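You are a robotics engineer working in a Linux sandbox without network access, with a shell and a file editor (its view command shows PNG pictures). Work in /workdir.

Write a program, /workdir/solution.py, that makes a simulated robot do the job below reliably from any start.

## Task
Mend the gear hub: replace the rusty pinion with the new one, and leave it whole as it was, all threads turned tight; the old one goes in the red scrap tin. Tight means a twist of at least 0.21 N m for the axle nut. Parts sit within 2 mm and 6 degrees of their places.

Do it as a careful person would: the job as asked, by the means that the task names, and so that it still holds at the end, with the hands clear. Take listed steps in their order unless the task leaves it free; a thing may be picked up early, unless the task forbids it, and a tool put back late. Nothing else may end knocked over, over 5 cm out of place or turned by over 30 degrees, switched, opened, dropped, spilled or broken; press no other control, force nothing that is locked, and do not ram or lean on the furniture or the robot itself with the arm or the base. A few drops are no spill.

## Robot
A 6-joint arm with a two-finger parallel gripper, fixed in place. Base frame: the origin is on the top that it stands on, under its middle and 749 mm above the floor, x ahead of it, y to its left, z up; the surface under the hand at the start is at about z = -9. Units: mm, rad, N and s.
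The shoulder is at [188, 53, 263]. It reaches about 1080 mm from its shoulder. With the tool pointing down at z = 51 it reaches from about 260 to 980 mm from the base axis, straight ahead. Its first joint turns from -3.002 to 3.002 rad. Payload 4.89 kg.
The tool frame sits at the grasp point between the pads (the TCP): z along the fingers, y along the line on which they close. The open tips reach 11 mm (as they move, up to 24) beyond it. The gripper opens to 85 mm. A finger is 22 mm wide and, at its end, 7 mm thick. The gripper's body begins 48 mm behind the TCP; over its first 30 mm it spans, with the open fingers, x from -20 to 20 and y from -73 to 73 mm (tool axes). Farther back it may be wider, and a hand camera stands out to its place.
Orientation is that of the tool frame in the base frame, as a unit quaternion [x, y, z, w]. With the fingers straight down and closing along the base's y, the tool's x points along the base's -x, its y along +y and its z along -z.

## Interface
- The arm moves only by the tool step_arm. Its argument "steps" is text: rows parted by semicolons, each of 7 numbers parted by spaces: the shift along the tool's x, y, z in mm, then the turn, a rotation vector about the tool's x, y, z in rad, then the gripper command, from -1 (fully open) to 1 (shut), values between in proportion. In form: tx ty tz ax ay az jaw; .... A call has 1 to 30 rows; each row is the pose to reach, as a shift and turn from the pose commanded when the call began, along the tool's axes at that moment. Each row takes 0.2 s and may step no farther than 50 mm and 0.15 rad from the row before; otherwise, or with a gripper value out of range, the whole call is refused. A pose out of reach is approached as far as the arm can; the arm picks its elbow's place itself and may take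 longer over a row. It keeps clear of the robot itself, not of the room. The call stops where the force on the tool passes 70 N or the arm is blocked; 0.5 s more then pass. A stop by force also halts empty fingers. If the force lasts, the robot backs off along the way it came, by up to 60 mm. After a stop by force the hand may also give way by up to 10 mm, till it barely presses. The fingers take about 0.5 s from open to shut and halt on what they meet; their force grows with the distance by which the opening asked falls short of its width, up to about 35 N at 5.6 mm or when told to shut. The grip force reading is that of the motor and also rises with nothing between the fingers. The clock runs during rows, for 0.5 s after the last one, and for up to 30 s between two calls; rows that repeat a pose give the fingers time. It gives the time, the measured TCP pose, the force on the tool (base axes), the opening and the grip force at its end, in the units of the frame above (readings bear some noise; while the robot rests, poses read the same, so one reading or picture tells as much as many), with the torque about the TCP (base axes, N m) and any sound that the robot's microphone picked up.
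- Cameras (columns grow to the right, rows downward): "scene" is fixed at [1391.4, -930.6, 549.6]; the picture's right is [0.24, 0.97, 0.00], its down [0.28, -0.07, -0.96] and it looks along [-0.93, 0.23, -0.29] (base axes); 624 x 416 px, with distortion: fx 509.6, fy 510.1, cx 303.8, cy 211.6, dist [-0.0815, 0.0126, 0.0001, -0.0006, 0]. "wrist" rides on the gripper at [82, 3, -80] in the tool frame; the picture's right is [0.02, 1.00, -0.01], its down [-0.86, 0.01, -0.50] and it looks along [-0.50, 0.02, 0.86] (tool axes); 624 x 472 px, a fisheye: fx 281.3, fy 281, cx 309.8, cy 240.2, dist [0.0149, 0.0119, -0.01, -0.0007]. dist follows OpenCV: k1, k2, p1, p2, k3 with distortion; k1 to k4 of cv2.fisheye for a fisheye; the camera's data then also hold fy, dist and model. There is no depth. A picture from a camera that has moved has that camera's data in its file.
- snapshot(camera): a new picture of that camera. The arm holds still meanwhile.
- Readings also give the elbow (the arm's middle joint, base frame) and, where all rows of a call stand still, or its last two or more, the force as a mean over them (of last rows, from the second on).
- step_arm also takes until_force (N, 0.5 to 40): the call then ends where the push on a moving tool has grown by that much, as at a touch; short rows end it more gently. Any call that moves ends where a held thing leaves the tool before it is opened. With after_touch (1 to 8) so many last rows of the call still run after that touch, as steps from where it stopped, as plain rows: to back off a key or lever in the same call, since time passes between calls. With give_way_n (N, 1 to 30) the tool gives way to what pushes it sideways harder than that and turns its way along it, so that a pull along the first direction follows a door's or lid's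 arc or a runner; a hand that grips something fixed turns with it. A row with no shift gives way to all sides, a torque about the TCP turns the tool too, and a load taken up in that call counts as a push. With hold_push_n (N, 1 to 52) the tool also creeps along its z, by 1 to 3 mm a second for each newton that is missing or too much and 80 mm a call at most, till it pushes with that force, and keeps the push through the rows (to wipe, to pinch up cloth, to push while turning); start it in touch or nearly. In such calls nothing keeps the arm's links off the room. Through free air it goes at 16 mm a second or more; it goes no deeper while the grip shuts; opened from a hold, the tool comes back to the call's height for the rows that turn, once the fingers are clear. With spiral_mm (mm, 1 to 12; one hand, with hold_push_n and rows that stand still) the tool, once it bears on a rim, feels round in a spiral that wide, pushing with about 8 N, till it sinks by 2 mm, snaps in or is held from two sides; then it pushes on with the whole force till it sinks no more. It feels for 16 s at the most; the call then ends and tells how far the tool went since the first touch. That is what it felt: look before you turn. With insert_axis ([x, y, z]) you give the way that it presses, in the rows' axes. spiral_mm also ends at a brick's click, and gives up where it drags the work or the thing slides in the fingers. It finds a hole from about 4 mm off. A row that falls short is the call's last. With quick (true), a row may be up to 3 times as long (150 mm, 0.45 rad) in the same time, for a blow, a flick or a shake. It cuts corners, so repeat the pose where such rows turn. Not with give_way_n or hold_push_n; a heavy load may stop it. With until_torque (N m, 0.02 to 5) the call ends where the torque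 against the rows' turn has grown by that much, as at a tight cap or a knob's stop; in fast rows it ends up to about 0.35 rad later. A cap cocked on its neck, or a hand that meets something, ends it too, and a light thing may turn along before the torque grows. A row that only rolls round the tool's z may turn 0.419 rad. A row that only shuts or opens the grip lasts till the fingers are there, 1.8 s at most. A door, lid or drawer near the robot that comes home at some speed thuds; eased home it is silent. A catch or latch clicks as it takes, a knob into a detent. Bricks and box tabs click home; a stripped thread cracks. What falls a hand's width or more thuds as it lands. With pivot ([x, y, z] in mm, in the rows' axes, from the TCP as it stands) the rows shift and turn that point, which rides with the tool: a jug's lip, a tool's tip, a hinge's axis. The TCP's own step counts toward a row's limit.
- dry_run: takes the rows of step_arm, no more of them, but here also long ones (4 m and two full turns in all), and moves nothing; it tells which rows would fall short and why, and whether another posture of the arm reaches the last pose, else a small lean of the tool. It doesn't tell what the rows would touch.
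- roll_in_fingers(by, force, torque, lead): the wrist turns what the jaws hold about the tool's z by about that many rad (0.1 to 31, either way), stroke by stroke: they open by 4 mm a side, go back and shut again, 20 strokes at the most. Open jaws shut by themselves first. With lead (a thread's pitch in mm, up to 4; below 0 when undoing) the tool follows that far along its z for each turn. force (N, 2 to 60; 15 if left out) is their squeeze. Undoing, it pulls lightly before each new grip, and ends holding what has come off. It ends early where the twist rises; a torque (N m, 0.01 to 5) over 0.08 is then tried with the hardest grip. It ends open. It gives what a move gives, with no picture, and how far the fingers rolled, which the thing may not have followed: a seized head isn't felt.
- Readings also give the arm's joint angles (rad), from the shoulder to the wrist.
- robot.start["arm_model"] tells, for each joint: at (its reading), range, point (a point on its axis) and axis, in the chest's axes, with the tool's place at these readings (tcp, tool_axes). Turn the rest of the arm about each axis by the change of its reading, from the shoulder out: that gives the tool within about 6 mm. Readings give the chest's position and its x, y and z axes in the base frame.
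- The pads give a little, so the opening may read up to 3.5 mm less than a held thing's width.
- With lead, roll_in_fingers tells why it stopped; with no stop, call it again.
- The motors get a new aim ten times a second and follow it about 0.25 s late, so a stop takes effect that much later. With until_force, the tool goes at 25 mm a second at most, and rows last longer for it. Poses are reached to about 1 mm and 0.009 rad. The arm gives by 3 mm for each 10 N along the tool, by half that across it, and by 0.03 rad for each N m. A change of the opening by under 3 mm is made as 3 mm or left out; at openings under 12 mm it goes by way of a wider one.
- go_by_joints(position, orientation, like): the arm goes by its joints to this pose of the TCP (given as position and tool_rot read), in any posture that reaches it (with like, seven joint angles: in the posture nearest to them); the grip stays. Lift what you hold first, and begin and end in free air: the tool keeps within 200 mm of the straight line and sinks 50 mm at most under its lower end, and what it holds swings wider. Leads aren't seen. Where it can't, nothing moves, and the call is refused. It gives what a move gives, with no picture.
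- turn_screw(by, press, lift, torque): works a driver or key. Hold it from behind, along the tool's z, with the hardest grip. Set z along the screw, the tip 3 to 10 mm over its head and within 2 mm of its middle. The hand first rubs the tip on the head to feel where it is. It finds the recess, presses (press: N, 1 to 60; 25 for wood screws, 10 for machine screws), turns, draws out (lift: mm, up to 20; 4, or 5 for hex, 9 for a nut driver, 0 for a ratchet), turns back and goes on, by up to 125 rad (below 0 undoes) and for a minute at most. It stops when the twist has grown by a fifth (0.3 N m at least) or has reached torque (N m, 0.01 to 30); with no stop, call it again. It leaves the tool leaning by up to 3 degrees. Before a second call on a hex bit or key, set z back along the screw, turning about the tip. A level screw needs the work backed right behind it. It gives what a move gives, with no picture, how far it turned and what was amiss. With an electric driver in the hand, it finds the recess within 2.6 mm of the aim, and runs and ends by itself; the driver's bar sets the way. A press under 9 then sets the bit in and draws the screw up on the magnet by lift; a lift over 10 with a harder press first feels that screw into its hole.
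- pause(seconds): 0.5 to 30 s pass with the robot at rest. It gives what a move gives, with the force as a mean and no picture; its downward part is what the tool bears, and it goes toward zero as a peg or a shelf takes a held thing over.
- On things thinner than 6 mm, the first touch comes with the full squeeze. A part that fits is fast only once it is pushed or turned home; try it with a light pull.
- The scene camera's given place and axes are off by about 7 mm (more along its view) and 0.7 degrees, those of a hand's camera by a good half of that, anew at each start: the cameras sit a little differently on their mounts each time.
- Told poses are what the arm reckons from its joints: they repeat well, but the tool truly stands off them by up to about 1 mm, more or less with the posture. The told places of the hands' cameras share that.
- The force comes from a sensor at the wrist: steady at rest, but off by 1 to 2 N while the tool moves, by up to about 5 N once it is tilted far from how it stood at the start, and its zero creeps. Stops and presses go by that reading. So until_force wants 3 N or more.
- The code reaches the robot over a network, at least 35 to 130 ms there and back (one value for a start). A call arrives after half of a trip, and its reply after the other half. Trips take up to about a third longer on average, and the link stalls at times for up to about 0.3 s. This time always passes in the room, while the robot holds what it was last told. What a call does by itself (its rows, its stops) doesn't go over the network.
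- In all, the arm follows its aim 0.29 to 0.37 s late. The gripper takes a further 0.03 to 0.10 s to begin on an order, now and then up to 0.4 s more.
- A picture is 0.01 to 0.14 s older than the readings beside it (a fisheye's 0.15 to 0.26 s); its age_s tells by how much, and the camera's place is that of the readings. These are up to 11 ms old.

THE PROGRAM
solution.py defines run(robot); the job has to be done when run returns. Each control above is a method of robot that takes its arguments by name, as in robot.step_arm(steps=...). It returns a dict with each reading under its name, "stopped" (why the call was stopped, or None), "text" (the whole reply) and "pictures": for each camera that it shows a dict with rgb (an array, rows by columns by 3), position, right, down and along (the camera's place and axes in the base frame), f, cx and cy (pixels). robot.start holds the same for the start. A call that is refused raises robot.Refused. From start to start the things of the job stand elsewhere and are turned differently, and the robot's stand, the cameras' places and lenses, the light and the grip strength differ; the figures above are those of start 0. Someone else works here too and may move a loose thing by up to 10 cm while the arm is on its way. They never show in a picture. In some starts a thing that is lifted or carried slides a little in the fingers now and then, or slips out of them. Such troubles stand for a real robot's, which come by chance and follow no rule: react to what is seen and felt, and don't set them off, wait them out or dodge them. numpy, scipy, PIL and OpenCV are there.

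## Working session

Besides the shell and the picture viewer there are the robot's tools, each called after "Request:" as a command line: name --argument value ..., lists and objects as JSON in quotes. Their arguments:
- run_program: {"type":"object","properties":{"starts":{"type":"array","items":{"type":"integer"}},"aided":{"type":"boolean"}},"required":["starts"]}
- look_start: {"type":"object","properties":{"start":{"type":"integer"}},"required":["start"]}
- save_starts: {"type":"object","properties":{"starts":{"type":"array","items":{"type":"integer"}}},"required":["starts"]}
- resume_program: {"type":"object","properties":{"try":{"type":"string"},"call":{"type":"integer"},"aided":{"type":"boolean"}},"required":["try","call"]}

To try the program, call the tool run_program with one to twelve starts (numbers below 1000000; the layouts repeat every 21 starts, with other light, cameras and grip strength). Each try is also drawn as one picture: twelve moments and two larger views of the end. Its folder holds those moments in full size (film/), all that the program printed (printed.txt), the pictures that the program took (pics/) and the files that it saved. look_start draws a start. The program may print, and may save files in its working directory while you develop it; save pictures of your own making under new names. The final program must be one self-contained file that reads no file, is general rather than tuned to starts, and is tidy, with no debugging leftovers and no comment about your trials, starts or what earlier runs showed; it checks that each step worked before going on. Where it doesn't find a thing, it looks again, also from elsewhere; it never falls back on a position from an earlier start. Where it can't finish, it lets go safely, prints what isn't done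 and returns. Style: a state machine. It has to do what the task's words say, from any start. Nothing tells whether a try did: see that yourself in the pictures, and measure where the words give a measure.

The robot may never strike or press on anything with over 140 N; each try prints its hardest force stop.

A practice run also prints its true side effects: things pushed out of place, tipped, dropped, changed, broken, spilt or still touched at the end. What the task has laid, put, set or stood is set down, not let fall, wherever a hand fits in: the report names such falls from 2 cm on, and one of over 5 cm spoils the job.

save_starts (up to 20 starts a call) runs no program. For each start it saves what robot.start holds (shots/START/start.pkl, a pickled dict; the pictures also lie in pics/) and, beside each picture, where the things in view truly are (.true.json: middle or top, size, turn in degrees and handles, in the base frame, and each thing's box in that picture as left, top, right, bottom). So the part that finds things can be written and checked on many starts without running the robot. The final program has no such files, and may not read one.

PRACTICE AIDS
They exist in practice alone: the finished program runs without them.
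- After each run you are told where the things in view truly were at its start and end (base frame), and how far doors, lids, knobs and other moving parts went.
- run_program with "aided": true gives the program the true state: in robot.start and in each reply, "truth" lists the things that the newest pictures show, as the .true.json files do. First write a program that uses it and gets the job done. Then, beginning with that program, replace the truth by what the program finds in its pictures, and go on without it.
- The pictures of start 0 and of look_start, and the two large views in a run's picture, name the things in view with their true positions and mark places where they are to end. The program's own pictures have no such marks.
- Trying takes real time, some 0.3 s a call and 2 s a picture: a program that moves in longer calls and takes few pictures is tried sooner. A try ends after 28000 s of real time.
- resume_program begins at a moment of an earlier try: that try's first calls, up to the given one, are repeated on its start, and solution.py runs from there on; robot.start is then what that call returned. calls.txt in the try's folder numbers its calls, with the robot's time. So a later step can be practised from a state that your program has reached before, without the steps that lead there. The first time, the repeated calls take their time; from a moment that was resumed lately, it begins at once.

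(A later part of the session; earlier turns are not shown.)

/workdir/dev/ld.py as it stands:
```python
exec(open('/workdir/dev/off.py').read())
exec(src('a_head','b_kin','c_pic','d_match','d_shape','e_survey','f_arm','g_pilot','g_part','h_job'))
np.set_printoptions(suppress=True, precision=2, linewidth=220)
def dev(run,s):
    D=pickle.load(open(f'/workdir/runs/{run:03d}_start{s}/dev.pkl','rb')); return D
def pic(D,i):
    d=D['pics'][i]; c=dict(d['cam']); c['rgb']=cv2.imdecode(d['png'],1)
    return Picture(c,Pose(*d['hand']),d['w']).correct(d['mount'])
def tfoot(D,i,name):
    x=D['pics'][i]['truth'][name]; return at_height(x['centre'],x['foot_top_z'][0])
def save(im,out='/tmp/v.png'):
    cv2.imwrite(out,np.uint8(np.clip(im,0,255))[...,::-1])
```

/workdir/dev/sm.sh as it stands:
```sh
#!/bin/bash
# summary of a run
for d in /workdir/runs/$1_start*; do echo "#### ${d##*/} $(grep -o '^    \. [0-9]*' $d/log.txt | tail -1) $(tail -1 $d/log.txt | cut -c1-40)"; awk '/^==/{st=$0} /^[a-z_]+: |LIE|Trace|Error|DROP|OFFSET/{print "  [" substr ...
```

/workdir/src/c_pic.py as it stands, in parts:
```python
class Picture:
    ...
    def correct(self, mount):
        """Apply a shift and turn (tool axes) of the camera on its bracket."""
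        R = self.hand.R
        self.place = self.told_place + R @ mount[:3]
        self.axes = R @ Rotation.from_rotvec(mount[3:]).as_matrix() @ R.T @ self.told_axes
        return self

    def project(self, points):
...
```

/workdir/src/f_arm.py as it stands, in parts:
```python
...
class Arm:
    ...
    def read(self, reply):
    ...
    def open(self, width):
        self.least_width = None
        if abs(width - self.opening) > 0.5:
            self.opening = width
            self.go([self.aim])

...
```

Request:
run_program --starts '[105,106,107,108,109,110,111,112,113,114,115,116]' --aided true

```text
start 105: the program ran to its end; ended at 761 s after 435 calls; force stops 0; side effects: none; picture: runs/025_start105/film.png
truly, at the start (base frame, mm): hub holder middle [128.0, -559.0, 53.0], turned 106.0 degrees; new pinion middle [40.0, -396.0, 3.0], turned -83.0 degrees; hub shell middle [128.0, -559.0, 49.0], turned 106.0 degrees; sprocket middle [128.0, -559.0, 90.0], turned 106.0 degrees; axle nut middle [128.0, -559.0, 103.0], turned -88.0 degrees; hub scrap top [292.0, -665.0, -5.0], turned 111.0 degrees
truly, at the end (base frame, mm): hub holder middle [128.0, -559.0, 53.0], turned 106.0 degrees; hub shell middle [128.0, -559.0, 49.0], turned 105.0 degrees; sprocket middle [128.0, -558.0, 90.0], turned 106.0 degrees; axle nut middle [128.0, -559.0, 102.0], turned -29.0 degrees; rusty pinion middle [291.0, -665.0, 3.0], turned 120.0 degrees; hub scrap top [292.0, -665.0, -5.0], turned 111.0 degrees; green spares dish middle [46.0, -389.0, -4.0], turned 113.0 degrees; red scrap tin middle [292.0, -665.0, 6.0], turned 111.0 degrees; leaflet middle [229.0, -906.0, 116.0], turned 135.0 degrees
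left [] clock 761.4

start 106: the program ran to its end; ended at 812 s after 477 calls; force stops 0; side effects: none; picture: runs/025_start106/film.png
truly, at the start (base frame, mm): hub holder middle [322.0, -155.0, 57.0], turned -138.0 degrees; hub shell middle [322.0, -155.0, 53.0], turned -138.0 degrees; sprocket middle [322.0, -155.0, 93.0], turned -138.0 degrees; axle nut middle [322.0, -155.0, 105.0], turned 20.0 degrees; hub scrap top [541.0, -159.0, 1.0], turned -174.0 degrees; red scrap tin middle [541.0, -159.0, 11.0], turned -174.0 degrees
truly, at the end (base frame, mm): hub holder middle [322.0, -155.0, 57.0], turned -138.0 degrees; hub shell middle [322.0, -155.0, 53.0], turned -136.0 degrees; sprocket middle [323.0, -155.0, 93.0], turned -138.0 degrees; axle nut middle [322.0, -155.0, 104.0], turned 146.0 degrees; rusty pinion middle [546.0, -157.0, 9.0], turned -90.0 degrees; hub scrap top [541.0, -159.0, 1.0], turned -174.0 degrees; red scrap tin middle [541.0, -159.0, 11.0], turned -174.0 degrees; green spares dish middle [99.0, -242.0, 3.0], turned 166.0 degrees
truly, parts that move: reamer turns from 0 (shut) to 360 (open) degrees: 0 at the start, 0 to 0 on the way, 0 at the end
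left [] clock 812.4

start 107: the program ran to its end; ended at 790 s after 457 calls; force stops 0; side effects: none; picture: runs/025_start107/film.png
truly, at the start (base frame, mm): hub holder middle [430.0, -61.0, 59.0], turned -108.0 degrees; new pinion middle [246.0, -110.0, 6.0], turned -29.0 degrees; hub shell middle [430.0, -61.0, 54.0], turned -108.0 degrees; sprocket middle [430.0, -61.0, 96.0], turned -108.0 degrees; axle nut middle [430.0, -61.0, 110.0], turned -12.0 degrees; hub scrap top [592.0, 89.0, -2.0], turned -152.0 degrees; orange half middle [718.0, -397.0, 176.0], turned -95.0 degrees; leaflet middle [795.0, -33.0, 121.0], turned -157.0 degrees; red scrap tin middle [592.0, 89.0, 9.0], turned -152.0 degrees; orange dish middle [736.0, -428.0, 162.0], turned -60.0 degrees
truly, at the end (base frame, mm): hub holder middle [430.0, -61.0, 59.0], turned -108.0 degrees; hub shell middle [430.0, -60.0, 54.0], turned -105.0 degrees; sprocket middle [430.0, -60.0, 96.0], turned -108.0 degrees; axle nut middle [430.0, -61.0, 109.0], turned 62.0 degrees; rusty pinion middle [594.0, 89.0, 6.0], turned -91.0 degrees; hub scrap top [592.0, 89.0, -2.0], turned -152.0 degrees; green spares dish middle [238.0, -105.0, 0.0], turned -162.0 degrees; red scrap tin middle [592.0, 89.0, 9.0], turned -152.0 degrees; leaflet middle [795.0, -33.0, 121.0], turned -157.0 degrees; orange half middle [718.0, -397.0, 176.0], turned -95.0 degrees
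truly, parts that move: reamer turns from 0 (shut) to 360 (open) degrees: -0 at the start, -0 to -0 on the way, -0 at the end; timer start button slides from 0 (shut) to 3 (open) mm: -0 at the start, -0 to -0 on the way, -0 at the end
left [] clock 790.3

start 108: the program ran to its end; ended at 780 s after 452 calls; force stops 0; side effects: none; picture: runs/025_start108/film.png
truly, at the start (base frame, mm): hub holder middle [371.0, -13.0, 61.0], turned -104.0 degrees; new pinion middle [184.0, -93.0, 9.0], turned 41.0 degrees; hub shell middle [371.0, -13.0, 56.0], turned -104.0 degrees; sprocket carrier middle [371.0, -13.0, 90.0], turned -104.0 degrees; sprocket middle [371.0, -13.0, 99.0], turned -104.0 degrees; axle nut middle [371.0, -13.0, 112.0], turned -14.0 degrees; hub scrap top [275.0, 211.0, 0.0], turned -92.0 degrees; reamer middle [504.0, -536.0, 322.0], turned to -0.0 degrees (shut 0.0, open 360.0); citrus press middle [508.0, -532.0, 278.0], turned 132.0 degrees; orange half middle [703.0, -267.0, 179.0], turned -77.0 degrees; press arm middle [477.0, -561.0, 531.0], turned to 74.7 degrees (shut 0.0, open 75.0); orange dish middle [731.0, -292.0, 164.0], turned -42.0 degrees; orange half middle [759.0, -317.0, 179.0], turned -7.0 degrees
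truly, at the end (base frame, mm): hub holder middle [371.0, -13.0, 61.0], turned -104.0 degrees; hub shell middle [371.0, -14.0, 56.0], turned -105.0 degrees; sprocket carrier middle [371.0, -13.0, 90.0], turned -105.0 degrees; sprocket middle [371.0, -12.0, 99.0], turned -105.0 degrees; axle nut middle [371.0, -13.0, 111.0], turned 26.0 degrees; rusty pinion middle [276.0, 212.0, 9.0], turned -60.0 degrees; hub scrap top [275.0, 211.0, 0.0], turned -92.0 degrees; green spares dish middle [176.0, -107.0, 2.0], turned -122.0 degrees; red scrap tin middle [275.0, 211.0, 11.0], turned -92.0 degrees; leaflet middle [702.0, 97.0, 126.0], turned -150.0 degrees
truly, parts that move: reamer turns from 0 (shut) to 360 (open) degrees: -0 at the start, -0 to -0 on the way, -0 at the end; press arm turns from 0 (shut) to 75 (open) degrees: 74.7 at the start, 74.7 to 74.7 on the way, 74.7 at the end
left [] clock 779.6

start 109: the program ran to its end; ended at 713 s after 436 calls; force stops 0; side effects: none; picture: runs/025_start109/film.png
truly, at the start (base frame, mm): hub holder middle [151.0, 398.0, 55.0], turned -78.0 degrees; new pinion middle [216.0, 226.0, 6.0], turned -161.0 degrees; hub shell middle [151.0, 398.0, 51.0], turned -78.0 degrees; sprocket middle [151.0, 398.0, 91.0], turned -78.0 degrees; axle nut middle [151.0, 398.0, 104.0], turned 140.0 degrees; hub scrap top [152.0, 649.0, -2.0], turned -108.0 degrees; red scrap tin middle [152.0, 649.0, 8.0], turned -108.0 degrees; green spares dish middle [210.0, 229.0, 0.0], turned -104.0 degrees
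truly, at the end (base frame, mm): hub holder middle [151.0, 398.0, 55.0], turned -78.0 degrees; hub shell middle [151.0, 398.0, 51.0], turned -76.0 degrees; sprocket middle [151.0, 398.0, 91.0], turned -77.0 degrees; axle nut middle [151.0, 398.0, 103.0], turned -113.0 degrees; rusty pinion middle [152.0, 649.0, 6.0], turned -60.0 degrees; hub scrap top [152.0, 649.0, -2.0], turned -108.0 degrees; green spares dish middle [210.0, 229.0, 0.0], turned -104.0 degrees; red scrap tin middle [152.0, 649.0, 8.0], turned -108.0 degrees
left [] clock 712.9

start 110: the program ran to its end; ended at 794 s after 450 calls; force stops 0; side effects: none; picture: runs/025_start110/film.png
truly, at the start (base frame, mm): hub holder middle [468.0, -188.0, 52.0], turned -159.0 degrees; new pinion middle [288.0, -173.0, 4.0], turned 10.0 degrees; hub shell middle [468.0, -188.0, 48.0], turned -159.0 degrees; sprocket middle [468.0, -188.0, 87.0], turned -159.0 degrees; axle nut middle [468.0, -188.0, 99.0], turned 123.0 degrees; hub scrap top [631.0, -121.0, -4.0], turned -157.0 degrees; green spares dish middle [280.0, -178.0, -2.0], turned -166.0 degrees; red scrap tin middle [631.0, -121.0, 7.0], turned -157.0 degrees; leaflet middle [701.0, -365.0, 118.0], turned -169.0 degrees
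truly, at the end (base frame, mm): hub holder middle [468.0, -188.0, 52.0], turned -159.0 degrees; hub shell middle [469.0, -188.0, 48.0], turned -161.0 degrees; sprocket middle [468.0, -188.0, 87.0], turned -159.0 degrees; axle nut middle [468.0, -188.0, 99.0], turned 169.0 degrees; rusty pinion middle [631.0, -120.0, 4.0], turned -120.0 degrees; hub scrap top [631.0, -121.0, -4.0], turned -157.0 degrees; red scrap tin middle [631.0, -121.0, 7.0], turned -157.0 degrees; green spares dish middle [280.0, -178.0, -2.0], turned -166.0 degrees; leaflet middle [701.0, -365.0, 118.0], turned -169.0 degrees
truly, parts that move: reamer turns from 0 (shut) to 360 (open) degrees: -0 at the start, -0 to -0 on the way, -0 at the end
left [] clock 793.5

start 111: the simulator could not run this start; take another

start 112: the program ran to its end; ended at 784 s after 468 calls; force stops 0; side effects: none; picture: runs/025_start112/film.png
truly, at the start (base frame, mm): hub holder middle [243.0, -515.0, 54.0], turned 78.0 degrees; new pinion middle [-11.0, -388.0, 6.0], turned 99.0 degrees; hub shell middle [243.0, -515.0, 50.0], turned 78.0 degrees; sprocket middle [243.0, -515.0, 89.0], turned 78.0 degrees; axle nut middle [243.0, -515.0, 100.0], turned -142.0 degrees; hub scrap top [258.0, -681.0, -2.0], turned 127.0 degrees; red scrap tin middle [258.0, -681.0, 8.0], turned 127.0 degrees; leaflet middle [136.0, -870.0, 125.0], turned 128.0 degrees; green spares dish middle [4.0, -390.0, 0.0], turned 145.0 degrees
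truly, at the end (base frame, mm): hub holder middle [243.0, -515.0, 54.0], turned 78.0 degrees; hub shell middle [244.0, -514.0, 50.0], turned 76.0 degrees; sprocket middle [243.0, -515.0, 89.0], turned 78.0 degrees; axle nut middle [243.0, -515.0, 100.0], turned 116.0 degrees; rusty pinion middle [258.0, -682.0, 6.0], turned 89.0 degrees; hub scrap top [258.0, -681.0, -2.0], turned 127.0 degrees; red scrap tin middle [258.0, -681.0, 8.0], turned 127.0 degrees; green spares dish middle [4.0, -390.0, 0.0], turned 145.0 degrees; leaflet middle [136.0, -870.0, 125.0], turned 128.0 degrees
left [] clock 783.8

start 113: the program ran to its end; ended at 749 s after 449 calls; force stops 0; side effects: none; picture: runs/025_start113/film.png
truly, at the start (base frame, mm): hub holder middle [484.0, -507.0, 53.0], turned -8.0 degrees; new pinion middle [736.0, -458.0, 5.0], turned -109.0 degrees; hub shell middle [484.0, -507.0, 49.0], turned -8.0 degrees; sprocket carrier middle [484.0, -507.0, 80.0], turned -8.0 degrees; sprocket middle [484.0, -507.0, 88.0], turned -8.0 degrees; axle nut middle [484.0, -507.0, 99.0], turned -8.0 degrees; hub scrap top [291.0, -395.0, -3.0], turned -2.0 degrees; leaflet middle [321.0, -184.0, 120.0], turned 4.0 degrees; red scrap tin middle [291.0, -395.0, 8.0], turned -2.0 degrees; orange half middle [504.0, 87.0, 175.0], turned 45.0 degrees; green spares dish middle [715.0, -456.0, -1.0], turned 29.0 degrees; orange dish middle [511.0, 126.0, 161.0], turned 80.0 degrees
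truly, at the end (base frame, mm): hub holder middle [483.0, -507.0, 53.0], turned -8.0 degrees; hub shell middle [483.0, -508.0, 49.0], turned -9.0 degrees; sprocket carrier middle [483.0, -508.0, 80.0], turned -9.0 degrees; sprocket middle [483.0, -509.0, 88.0], turned -9.0 degrees; axle nut middle [483.0, -507.0, 99.0], turned -61.0 degrees; rusty pinion middle [291.0, -395.0, 5.0], turned -30.0 degrees; hub scrap top [291.0, -395.0, -3.0], turned -2.0 degrees; red scrap tin middle [291.0, -395.0, 8.0], turned -2.0 degrees; green spares dish middle [715.0, -456.0, -1.0], turned 29.0 degrees; leaflet middle [321.0, -184.0, 120.0], turned 4.0 degrees
left [] clock 749.1

start 114: the program ran to its end; ended at 827 s after 469 calls; force stops 0; side effects: none; picture: runs/025_start114/film.png
truly, at the start (base frame, mm): hub holder middle [258.0, 592.0, 54.0], turned 27.0 degrees; new pinion middle [463.0, 594.0, 2.0], turned -82.0 degrees; hub shell middle [258.0, 592.0, 50.0], turned 27.0 degrees; sprocket middle [258.0, 592.0, 92.0], turned 27.0 degrees; axle nut middle [258.0, 592.0, 104.0], turned 27.0 degrees; hub scrap top [330.0, 410.0, -6.0], turned -99.0 degrees; leaflet middle [-79.0, 480.0, 118.0], turned 45.0 degrees
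truly, at the end (base frame, mm): hub holder middle [258.0, 592.0, 54.0], turned 27.0 degrees; hub shell middle [258.0, 591.0, 50.0], turned 23.0 degrees; sprocket middle [258.0, 592.0, 92.0], turned 26.0 degrees; axle nut middle [258.0, 592.0, 104.0], turned 38.0 degrees; rusty pinion middle [330.0, 409.0, 2.0], turned 0.0 degrees; hub scrap top [330.0, 410.0, -6.0], turned -99.0 degrees; red scrap tin middle [330.0, 410.0, 5.0], turned -99.0 degrees; green spares dish middle [462.0, 573.0, -4.0], turned 62.0 degrees; leaflet middle [-79.0, 480.0, 118.0], turned 45.0 degrees; orange half middle [-52.0, 861.0, 172.0], turned 50.0 degrees; orange dish middle [-49.0, 898.0, 157.0], turned 85.0 degrees
truly, parts that move: reamer turns from 0 (shut) to 360 (open) degrees: 0 at the start, 0 to 0 on the way, 0 at the end
left [] clock 827.4

start 115: the program ran to its end; ended at 862 s after 493 calls; force stops 0; side effects: none; picture: runs/025_start115/film.png
truly, at the start (base frame, mm): hub holder middle [431.0, -279.0, 52.0], turned 161.0 degrees; new pinion middle [225.0, -264.0, 4.0], turned 91.0 degrees; hub shell middle [431.0, -279.0, 48.0], turned 161.0 degrees; sprocket middle [431.0, -279.0, 88.0], turned 161.0 degrees; axle nut middle [431.0, -279.0, 99.0], turned 161.0 degrees; hub scrap top [470.0, -100.0, -5.0], turned -161.0 degrees; orange t-shirt middle [-74.0, -332.0, 28.0], its own corners (two of the hem, then the upper outer ends) [[-67.0, -265.0, -7.0], [-54.0, -330.0, -7.0], [-141.0, -355.0, 12.0], [-21.0, -273.0, -7.0]], the middle of its top edge [-106.0, -430.0, -7.0], 15% lying open; reamer middle [231.0, -791.0, 321.0], turned to -0.0 degrees (shut 0.0, open 360.0); citrus press middle [237.0, -791.0, 276.0], turned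 94.0 degrees; green spares dish middle [236.0, -249.0, -2.0], turned 162.0 degrees
truly, at the end (base frame, mm): hub holder middle [431.0, -279.0, 52.0], turned 161.0 degrees; hub shell middle [430.0, -279.0, 48.0], turned 165.0 degrees; sprocket middle [430.0, -278.0, 88.0], turned 163.0 degrees; axle nut middle [431.0, -279.0, 99.0], turned -95.0 degrees; rusty pinion middle [472.0, -101.0, 3.0], turned -180.0 degrees; hub scrap top [470.0, -100.0, -5.0], turned -161.0 degrees; red scrap tin middle [470.0, -100.0, 6.0], turned -161.0 degrees; green spares dish middle [236.0, -249.0, -2.0], turned 162.0 degrees; leaflet middle [796.0, -402.0, 124.0], turned -168.0 degrees; orange half middle [539.0, -702.0, 174.0], turned -121.0 degrees
truly, parts that move: reamer turns from 0 (shut) to 360 (open) degrees: -0 at the start, -0 to -0 on the way, -0 at the end
left [] clock 861.6

start 116: the program ran to its end; ended at 880 s after 494 calls; force stops 0; side effects: none; picture: runs/025_start116/film.png
truly, at the start (base frame, mm): hub holder middle [349.0, -170.0, 53.0], turned -163.0 degrees; new pinion middle [48.0, -224.0, 4.0], turned -4.0 degrees; hub shell middle [349.0, -170.0, 49.0], turned -163.0 degrees; sprocket carrier middle [349.0, -170.0, 80.0], turned -163.0 degrees; sprocket middle [349.0, -170.0, 88.0], turned -163.0 degrees; axle nut middle [349.0, -170.0, 100.0], turned -163.0 degrees; hub scrap top [506.0, -91.0, -4.0], turned -173.0 degrees; red scrap tin middle [506.0, -91.0, 7.0], turned -173.0 degrees; leaflet middle [676.0, -303.0, 119.0], turned -169.0 degrees
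truly, at the end (base frame, mm): hub holder middle [349.0, -170.0, 53.0], turned -163.0 degrees; hub shell middle [349.0, -170.0, 49.0], turned -164.0 degrees; sprocket carrier middle [349.0, -170.0, 80.0], turned -164.0 degrees; sprocket middle [349.0, -171.0, 88.0], turned -164.0 degrees; axle nut middle [349.0, -170.0, 100.0], turned -107.0 degrees; rusty pinion middle [505.0, -92.0, 4.0], turned -150.0 degrees; hub scrap top [506.0, -91.0, -4.0], turned -173.0 degrees; red scrap tin middle [506.0, -91.0, 7.0], turned -173.0 degrees; green spares dish middle [69.0, -213.0, -2.0], turned -118.0 degrees; leaflet middle [676.0, -303.0, 119.0], turned -169.0 degrees
truly, parts that move: reamer turns from 0 (shut) to 360 (open) degrees: -0 at the start, -0 to -0 on the way, -0 at the end
left [] clock 879.5
```

```bash
cd /workdir/dev; ls -la ../runs/025_start111 2>&1 | head; tail -5 ../runs/025_start111/log.txt | cut -c1-200; ./sm.sh 025 12 2>/dev/null| cut -c1-130; free -g; nproc; df -h /workdir | tail -1
```

```text
total 216
drwxr-xr-x  4 agent agent  4096 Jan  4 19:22 .
drwxr-xr-x 93 agent agent  4096 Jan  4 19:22 ..
drwxr-xr-x  2 agent agent 36864 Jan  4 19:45 .link
-rw-r--r--  1 agent agent 60434 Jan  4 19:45 log.txt
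drwxr-xr-x  2 agent agent 12288 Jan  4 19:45 pics
-rw-r--r--  1 agent agent     0 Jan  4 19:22 printed.txt
-rw-r--r--  1 agent agent 92312 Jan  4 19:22 solution.py
lies [((0.59), 1), ((0.58), 180), ((0.57), 3), ((0.52), 6), ((0.5), 7), ((0.5), 8)]
  LIE 0.59 [210. 178.   9.] tilt 1 pic 143 true [210. 178.   9.] 180
== locate new pinion
    . 1370 n1  p[482.8 -36.6 160.4] e[ 0.1  0.8 -0.2] r7 h60 F[-0.6, -0.1, -0.6] T-0.04 w28.3 q6 1.68 
    . 1374 n16  p[ 336.  -220.   171.1] e[0.3 1.3 1. ] r9 h-180 F[-0.3, -0.3, -0.2] T-0.02 w28.3 q6 -1.06 
#### 025_start105     . 761 The hub is mended: new pinion in, nut ti
#### 025_start106     . 812 The hub is mended: new pinion in, nut ti
   [park nut] down 2.2
   [lift sprocket] lift: the part left the fingers
   [locate sprocket]   seen 0.38 moved [0.03 0.24] phase 12.3 pic 19 [('sprocket'
   [park gear ring] down 2.83
   [check_upright gear ring]   LIE 0.91 [ 46. 210.  19.] tilt 0 pic 27 true [ 46. 209.  22.] 0
   [check_upright new pinion]   LIE 0.39 [-120. -209.   11.] tilt 1 pic 38 true [-121. -208.   11.] 0
#### 025_start107     . 790 The hub is mended: new pinion in, nut ti
   [lift sprocket] lift: the part left the fingers
   [fit shell] fit: the part left the fingers
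#### 025_start108     . 780 The hub is mended: new pinion in, nut ti
   [fit carrier] spiral
#### 025_start109     . 713 The hub is mended: new pinion in, nut ti
   [grasp sprocket] grasp: the fingers closed to 0 mm, not to 34 mm
#### 025_start110     . 794 The hub is mended: new pinion in, nut ti
   [fit carrier] fit: the part left the fingers
   [search carrier]   LIE 0.43 [ -90. -123.    9.] tilt 173 pic 41 true [ -89. -125.   14.] 0
   [search carrier]   LIE 0.71 [ -90. -123.   13.] tilt 1 pic 45 true [ -89. -125.   14.] 0
#### 025_start111     . 1374     . 1374 n16  p[ 336.  -220.   171.1] 
   [lift new pinion] lift: the part left the fingers
   [search new pinion]   LIE 0.03 [-211.  -74.   12.] tilt 129 pic 32 true [-160.  -28.   13.] 180
   [search new pinion]   LIE -0.24 [ -85. -225.   19.] tilt 106 pic 44 true [-160.  -28.   13.] 180
   [search new pinion]   LIE 0.39 [-161.  -29.   13.] tilt 12 pic 48 true [-160.  -28.   13.] 180
   [search new pinion]   LIE 0.55 [-159.  -28.   13.] tilt 1 pic 52 true [-160.  -28.   13.] 180
   [search new pinion]   LIE 0.46 [-169.  -25.   17.] tilt 51 pic 58 true [-169.  -25.   17.] 131
   [search new pinion]   LIE 0.56 [-169.  -25.   17.] tilt 49 pic 62 true [-169.  -25.   17.] 131
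   [search new pinion]   LIE 0.27 [-181.  -24.   15.] tilt 90 pic 66 true [-180.  -23.   15.] 90
   [search new pinion]   LIE -0.18 [ -99. -191.   20.] tilt 108 pic 78 true [-180.  -23.   15.] 90
   [search new pinion]   LIE 0.32 [-181.  -24.   15.] tilt 89 pic 82 true [-180.  -23.   15.] 90
   [park new pinion] down -2.72
   [check_upright new pinion]   LIE 0.23 [209. 177.   8.] tilt 86 pic 87 true [209. 178.  11.] 90
#### 025_start112     . 784 The hub is mended: new pinion in, nut ti
   [check_upright new pinion]   LIE 0.43 [-16. 225.   7.] tilt 1 pic 32 true [-15. 226.   8.] 0
   [grasp carrier] grasp: the fingers closed to 0 mm, not to 20 mm
#### 025_start113     . 749 The hub is mended: new pinion in, nut ti
#### 025_start114     . 827 The hub is mended: new pinion in, nut ti
   [grasp gear ring] grasp: the fingers closed to 0 mm, not to 31 mm
   [locate sprocket]   seen 0.40 moved [-0.05  0.21] phase -0.0 pic 46 [('sprocke
#### 025_start115     . 862 The hub is mended: new pinion in, nut ti
   [park carrier] down 6.34
   [check_upright carrier]   LIE 0.60 [-74. 150.  15.] tilt 0 pic 21 true [-76. 150.  15.] 0
   [fit new pinion] spiral
   [fit shell] spiral
   [lift carrier] lift: the part left the fingers
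   [search carrier]   LIE 0.54 [-71. 149.  14.] tilt 1 pic 46 true [-72. 148.  15.] 0
   [fit nut] spiral
#### 025_start116     . 880 The hub is mended: new pinion in, nut ti
   [park sprocket] park: the part left the fingers
   [search sprocket]   LIE 0.90 [ 37. 176.   7.] tilt 1 pic 19 true [ 37. 176.   8.] 0
   [grasp new pinion] grasp: the fingers closed to 0 mm, not to 20 mm
   [locate new pinion]   seen 0.34 moved [-0.32 -0.67] phase 10.4 pic 40 [('new pin
   [park new pinion] down 27.8
   [check_upright new pinion]   LIE 0.58 [-209. -234.   10.] tilt 179 pic 42 true [-208. -234.   10.] 0
   [locate sprocket]   seen 0.41 moved [0.26 0.46] phase 1.4 pic 59 [('sprocket c
               total        used        free      shared  buff/cache   available
Mem:               3           0           3           0           0           3
Swap:              0           0           0
2
/dev/vda        252G  7.7G   74G  10% /
```

```bash
cd /workdir/runs; awk '/lift: the part left/{c=1} c' 025_start111/log.txt | grep "LIE\|^[a-z_]*: \|on seat\|^==\|^down\|true in" | cut -c1-90 | tr '\n' ';' | sed 's/ new pinion//g; s/== //g' | fold -w 230; echo; echo; awk '/LIE 0.55 \[-159/{c=1} c' 025_start111/log.txt | head -22 | cut -c1-150; grep -B22 "down 27.8" 025_start116/log.txt | cut -c1-150
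```

```text
lift: the part left the fingers;search;  LIE 0.03 [-211.  -74.   12.] tilt 129 pic 32 true [-160.  -28.   13.] 180;  LIE -0.24 [ -85. -225.   19.] tilt 106 pic 44 true [-160.  -28.   13.] 180;  LIE 0.39 [-161.  -29.   13.] tilt 12
 pic 48 true [-160.  -28.   13.] 180;  LIE 0.55 [-159.  -28.   13.] tilt 1 pic 52 true [-160.  -28.   13.] 180;locate;grasp;drag;search;  LIE 0.46 [-169.  -25.   17.] tilt 51 pic 58 true [-169.  -25.   17.] 131;  LIE 0.56 [-169.  
-25.   17.] tilt 49 pic 62 true [-169.  -25.   17.] 131;grasp;drag;search;  LIE 0.27 [-181.  -24.   15.] tilt 90 pic 66 true [-180.  -23.   15.] 90;  LIE -0.18 [ -99. -191.   20.] tilt 108 pic 78 true [-180.  -23.   15.] 90;  LIE 
0.32 [-181.  -24.   15.] tilt 89 pic 82 true [-180.  -23.   15.] 90;grasp;lift;park;  true in hand [ 1.56 -0.49  3.5 ] tilt 92 yaw 179.0;down -2.72;check_upright;  LIE 0.23 [209. 177.   8.] tilt 86 pic 87 true [209. 178.  11.] 90;
grasp;lift;park;  true in hand [ 3.12 -0.2   1.78] tilt 142 yaw 128.0;down 8.32;check_upright;  LIE 0.50 [231. 180.   9.] tilt 0 pic 92;locate;grasp;lift;fit;fit: the arm can't reach the place;back_off;park;  true in hand [-0.39  
0.01  0.01] tilt 168 yaw -161.0;down 0.54;locate;grasp;lift;fit;fit: the part left the fingers;search;  LIE -0.21 [136. 229.  20.] tilt 92 pic 101 true [297. 263.  11.] 90;  LIE -0.06 [-100. -197.   11.] tilt 96 pic 113 true [297.
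 263.  11.] 90;  LIE 0.03 [-213.  -71.    9.] tilt 97 pic 117 true [297. 263.  11.] 90;  LIE -0.06 [ 96. 273.  21.] tilt 106 pic 121 true [297. 263.  11.] 90;  LIE 0.31 [299. 263.  11.] tilt 85 pic 125 true [297. 263.  11.] 90;gra
sp;lift;park;  true in hand [1.68 0.18 4.17] tilt 133 yaw -126.0;down 2.6;check_upright;  LIE 0.48 [226. 196.   9.] tilt 0 pic 130 true [226. 196.   9.] 180;locate;grasp;lift;fit;fit: the arm can't reach the place;back_off;park;  
true in hand [-0.26  0.32 -0.12] tilt 169 yaw 140.0;down 0.57;locate;grasp;lift;fit;fit: the arm can't reach the place;back_off;park;  true in hand [ 0.23  0.35 -1.08] tilt 169 yaw 81.0;down -0.4;locate;grasp;lift;fit;fit: the arm
 can't reach the place;back_off;park;  true in hand [-0.68 -0.55  2.44] tilt 171 yaw 78.0;down 3.45;check_upright;  LIE 0.59 [210. 178.   9.] tilt 1 pic 143 true [210. 178.   9.] 180;locate;

  LIE 0.55 [-159.  -28.   13.] tilt 1 pic 52 true [-160.  -28.   13.] 180
== locate new pinion
    . 509 n1  p[ 114.  -259.6  160.8] e[-0.3  0.1  0.2] r4 h-0 F[-0.2, -0.2, -0.7] T-0.03 w28.3 q6 1.25 
    . 511 n4  p[ 200.8 -266.5  170.8] e[0.2 0.6 0.7] r6 h30 F[-0.8, 0.4, -0.4] T-0.01 w28.3 q6 1.07 
  seen 0.55 moved [-0.27  0.36] phase 0.6 pic 56 [('hub holder', [-0.1, 0.2, -0.7], 169.0, 0)]
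seats [-40.56  79.44 199.44] [0.7  0.24 0.41] [29.6 21.7  0.5] [-0.22  0.19] [-0.15 -0.36] [-0.22  0.17] [0.96 0.93 0.93]
    . 515 n12  p[ 143.2 -315.6  107.5] e[-0.5  0.   0.9] r5 h120 F[-0.3, -0.1, -0.3] T0.0 w28.3 q6 -0.69 
  seen 0.70 moved [-0.72  0.22] phase 23.0 pic 57 [('new pinion', [-0.0, 0.2, -0.0], 3.0, 180)]
green score 0.60
== grasp new pinion
== drag new pinion
    . 518 n5  p[ 118.3 -283.2   87.3] e[-0.9  0.5  1.1] r8 h120 F[-0.7, 0.2, 0.2] T-0.07 w28.3 q6 -0.45 
    . 519 n1  p[ 118.5 -282.9   87.2] e[-0.7  0.8  1. ] r8 h120 F[-0.9, -0.1, 0.5] T-0.09 w0.0 q6 -0.45 
    . 525 n29 until_f=4 p[ 104.6 -258.2   45.7] e[0. 0. 0.] r0 h120 F[-0.3, -0.1, 0.7] T-0.04 w0.0 q6 -0.49 row 28: force was asked; the commanded pos
    . 528 n14 until_f=20 p[  64.5 -258.1   43.4] e[ 0.1 -0.1 -0.8] r3 h120 F[-0.5, 0.0, 0.4] T-0.06 w0.0 q6 -0.59 
    . 529 n2  p[  72.7 -272.5   68.7] e[-0.4  0.1 -0.2] r2 h120 F[-0.5, 0.1, 0.5] T-0.07 w0.0 q6 -0.56 
== search new pinion
    . 531 n7 until_f=20 p[  82.4 -289.9   98.1] e[-0.7 -0.3  0.3] r3 h120 F[-1.0, -0.1, -0.1] T-0.1 w0.0 q6 -0.53 
    . 533 n1  p[  82.4 -289.9   98. ] e[-0.7 -0.3  0.2] r3 h120 F[-1.0, 0.4, -0.2] T-0.06 w85.1 q6 -0.53 
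    . 538 n19  p[  75.1 -251.7  160.6] e[-0.7 -0.7 -0. ] r6 h30 F[-0.8, -0.5, -0.4] T-0.01 w85.1 q6 0.54 
    . 542 n15  p[  85.4 -285.9  117.9] e[-0.4 -0.2 -0.5] r5 h120 F[-0.8, 0.3, -0.2] T-0.04 w85.1 q6 -0.69 
    . 548 n19  p[  47.1 -256.4  160.4] e[-0.8 -0.2 -0.2] r4 h-150 F[-0.8, -0.4, 0.0] T-0.01 w85.1 q6 -2.70 
    . 454 n2  p[ 122.5 -293.2   62.4] e[ 0.7 -1.5  1.1] r8 h120 F[-0.2, -1.9, 0.8] T-0.04 w27.9 q6 -0.58 
  seen 0.34 moved [-0.32 -0.67] phase 10.4 pic 40 [('new pinion', [-0.2, -0.2, -2.1], 0.0, 0)]
green score 0.44
== grasp new pinion
    . 457 n5  p[  97.1 -272.2   63.5] e[ 0.7 -1.9  1.5] r5 h106 F[0.5, -2.7, 1.9] T0.05 w27.9 q6 -0.24 
    . 460 n9 until_f=8 p[  87.5 -238.7   36. ] e[ 0.2 -1.7  1.2] r5 h106 F[0.8, -3.0, 2.2] T0.07 w27.9 q6 -0.26 
    . 461 n1  p[  87.8 -236.9   34.8] e[ 0.8 -1.6  1.3] r3 h105 F[0.7, -3.2, 2.2] T0.07 w27.9 q6 -0.26 
    . 462 n1  p[  87.  -236.4   34.7] e[ 0.5 -1.   1.2] r8 h106 F[0.8, -3.0, 2.0] T0.08 w27.9 q6 -0.26 
    . 463 n1  p[  87.8 -237.2   34.6] e[ 1.1 -1.2  1. ] r7 h105 F[0.3, -2.4, 2.4] T0.03 w27.9 q6 -0.26 
    . 466 n13 until_f=5 p[  82.1 -220.    19.7] e[ 0.4 -2.2  1. ] r9 h105 F[0.6, -3.1, 2.6] T0.04 w27.9 q6 -0.27 
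    . 467 n1  p[  82.  -218.5   19.8] e[ 0.1 -1.8  0.8] r6 h105 F[0.4, -2.9, 2.5] T0.04 w27.9 q6 -0.27 
    . 468 n1  p[  82.6 -218.8   19.7] e[ 0.4 -1.8  0.6] r7 h106 F[0.4, -2.7, 2.4] T0.07 w27.9 q6 -0.28 
    . 469 n1  p[  82.6 -219.1   20.6] e[ 0.8 -2.1  1.3] r6 h105 F[0.7, -2.3, 2.0] T0.12 w27.9 q6 -0.27 
    . 470 n1  p[  82.7 -219.1   20.7] e[ 0.9 -2.1  1.4] r2 h105 F[0.7, -2.4, 2.5] T0.08 w18.7 q6 -0.27 
== lift new pinion
    . 474 n15 until_f=20 p[  97.3 -272.5   64.3] e[ 1.  -1.6  1.1] r2 h105 F[0.5, -2.3, 1.8] T0.06 w18.7 q6 -0.23 
== park new pinion
    . 478 n9  p[ 135.  -509.6  148. ] e[ 2.3 -2.2  1.2] r4 h90 F[-0.2, -0.3, -0.3] T-0.01 w18.7 q6 -0.12 
  true in hand [1.98 0.05 0.52] tilt 52 yaw -10.0
detail 0.02
    . 482 n8  p[ 134.  -423.7   85.4] e[ 1.9 -1.9  0.7] r6 h60 F[1.5, -2.4, 2.2] T0.36 w18.7 q6 0.16 
    . 486 n12 until_f=6 p[ 133.1 -415.7   44.5] e[0. 0. 0.] r0 h60 F[1.5, -2.0, 1.5] T0.34 w18.7 q6 0.16 row 12: the arm was blocked (hand on somethin
down 27.8
```

```bash
cd /workdir/runs; grep -h "blocked" 0[12]*/log.txt | cut -c1-200 | head; grep -l "blocked" 0[12]*/log.txt; grep "blocked" 025_start116/calls.txt | cut -c1-100,600-1200 | head -3; awk '/down 8.32/{c=1} c' 025_start111/log.txt | awk '/== fit/{p++} p==1' | head -12 | cut -c1-150; cd ../dev; cat > t17.py <<'E'
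exec(open('mock.py').read())
import sys
run,s=int(sys.argv[1]),int(sys.argv[2])
D=dev(run,s); pts=D['world']['fixed'].data
S=[pic(D,i).correct(D['pics'][-1]['mount']) for i,p in enumerate(D['pics']) if p['state']=='look_over_table'][-8:]
tgt=np.array([float(v) for v in sys.argv[3:6]])
S.sort(key=lambda P:np.linalg.norm(P.project(tgt)-[312,200]))
ims=[]
for P in S[:2]:
    im=P.rgb.copy()
    if not ims:
      for u,v in P.project(pts[pts[:,2]>100]): 
        if 0<u<624 and 0<v<472: cv2.circle(im,(int(u),int(v)),0,(255,0,0),-1)
    u,v=P.project(tgt); cv2.circle(im,(int(u),int(v)),5,(0,255,0),1); ims.append(im)
save(np.hstack(ims))
E
python3 t17.py 25 116 38 -588 150
```

```text
    . 370 n3  p[ 13.4 303.3 164.8] e[0. 0. 0.] r0 h25 F[0.2, 0.2, -1.5] T0.02 w45.6 q6 -2.32 row 1: the arm was blocked (arm near the robot's b SHORT out of reach, approached as far as the arm can: ro
    . 486 n12 until_f=6 p[ 133.1 -415.7   44.5] e[0. 0. 0.] r0 h60 F[1.5, -2.0, 1.5] T0.34 w18.7 q6 0.16 row 12: the arm was blocked (hand on something out
023_start17/log.txt
025_start116/log.txt
== fit new pinion
    . 851 n5  p[459.   -0.4 200.2] e[-1.  -0.4  0.2] r6 h-110 F[-0.6, -0.3, -0.7] T-0.03 w20.0 q6 -1.58 
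    . 853 n3  p[389.6  -0.1 234.7] e[-0.4 -0.1 -0.3] r6 h-114 F[-0.3, -0.4, -0.4] T0.0 w20.0 q6 -1.57 
    . 858 n22  p[459.6  -0.4 199.6] e[-0.4 -0.4 -0.4] r4 h70 F[-0.7, -0.2, -0.3] T-0.01 w20.0 q6 1.57 
    . 859 n3  p[389.3  -0.5 234.5] e[-0.7 -0.5 -0.5] r6 h66 F[-0.6, 0.0, -0.6] T-0.02 w20.0 q6 1.56 
    . 862 n8  p[ 410.2 -192.3  199.3] e[-0.8 -0.5 -0.7] r7 h41 F[-0.9, 0.2, -0.5] T0.0 w20.0 q6 1.57 
    . 864 n7  p[460.   -0.1 235. ] e[ 0.  -0.1  0. ] r7 h70 F[-0.7, -0.3, -0.3] T-0.02 w20.0 q6 1.57 
    . 868 n19  p[ 348.4 -158.3  199.4] e[-1.2 -0.1 -0.6] r8 h-143 F[-0.8, -0.1, -0.7] T0.0 w20.0 q6 -1.57 
    . 871 n8  p[459.5  -0.2 234.8] e[-0.5 -0.2 -0.2] r7 h-110 F[-0.5, -0.7, -0.5] T-0.01 w20.0 q6 -1.57 
fit: the arm can't reach the place
== back_off new pinion
== park new pinion
```

View /tmp/v.png

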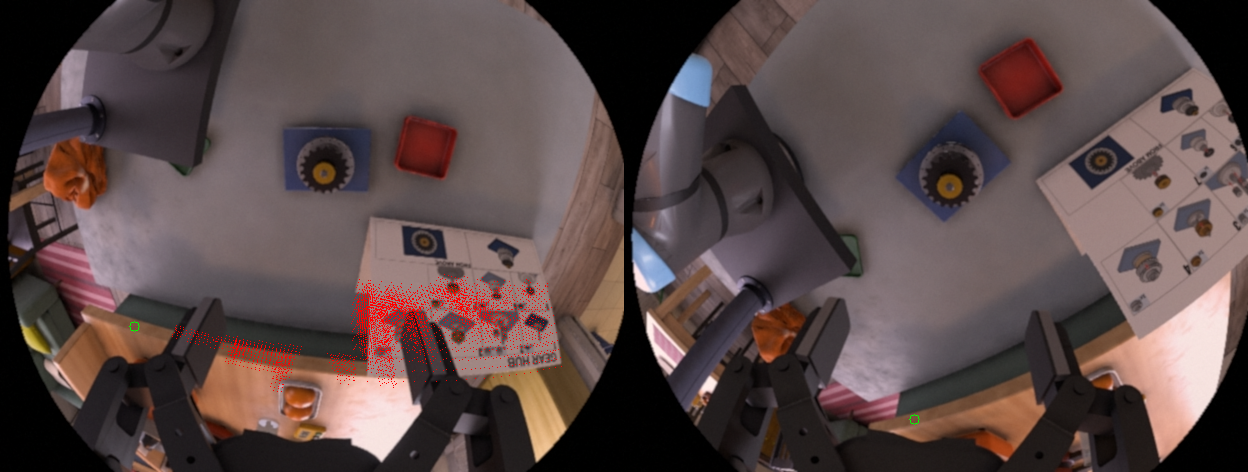

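```bash
cd /workdir/runs; for f in 01[89]*/log.txt 02*/log.txt; do awk -v f=$f '/^==/{st=$0} / swing /{print substr(f,1,13), st, $5,$6,$7,$8, $(NF-2), $NF}' $f; done | cut -c1-100; grep -h "go_by_joints" 023_start24/calls.txt | head -3 | cut -c1-400
```

```text
020_start1/lo == grasp rusty pinion p[379.9 -82.2 200. ] w27.5 1.57
020_start3/lo == grasp rusty pinion p[379.5 81.6 200.1] e[0. w28.5 -1.57
020_start3/lo == grasp sprocket p[349.4 158. 200.3] e[0. w46.6 1.57
020_start6/lo == grasp rusty pinion p[ 301.3 -225.3 199.5] w28.3 1.57
021_start19/l == grasp rusty pinion p[389.7 0.3 200.3] e[0. w29.2 1.57
021_start19/l == grasp sprocket p[ 349.6 -158.3 234.9] w48.1 1.57
022_start29/l == grasp carrier p[390. 0.1 234.9] e[0. w30.8 -1.57
022_start29/l == grasp carrier p[390. -0.4 235.1] e[0. w30.8 1.57
022_start38/l == grasp new pinion p[349.2 158.3 199.7] e[0. w27.6 1.58
022_start38/l == search carrier p[186. 379.7 200.3] e[0. w85.1 1.57
023_start22/l == grasp rusty pinion p[ 301.6 -224.5 235.5] w27.7 1.57
023_start22/l == search new pinion p[ 238.3 -278.2 235.2] w85.1 1.57
023_start24/l == grasp rusty pinion p[379.8 81.5 199.7] e[0. w28.3 1.57
023_start24/l == search new pinion p[ 301.9 -224.9 235.3] w85.2 -1.57
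024_start17/l == grasp new pinion p[349.4 158.1 199.6] e[0. w27.7 1.57
024_start17/l == grasp gear ring p[186.7 379.3 200.2] e[0. w40.3 1.57
024_start24/l == grasp rusty pinion p[379.9 81.5 199.5] e[0. w28.3 1.57
025_start106/ == grasp rusty pinion p[ 301.1 -225.3 235.1] w28.1 1.57
025_start107/ == grasp new pinion p[ 301.4 -224.8 234.6] w28.9 1.57
025_start108/ == grasp rusty pinion p[379.5 81.1 199.7] e[0. w28.4 -1.58
025_start111/ == grasp rusty pinion p[ 349.4 -158.3 199.4] w28.3 1.57
025_start111/ == search new pinion p[ 301.4 -225. 200.3] w85.1 1.57
207 354.8 s go_by_joints
257 454.7 s go_by_joints
```

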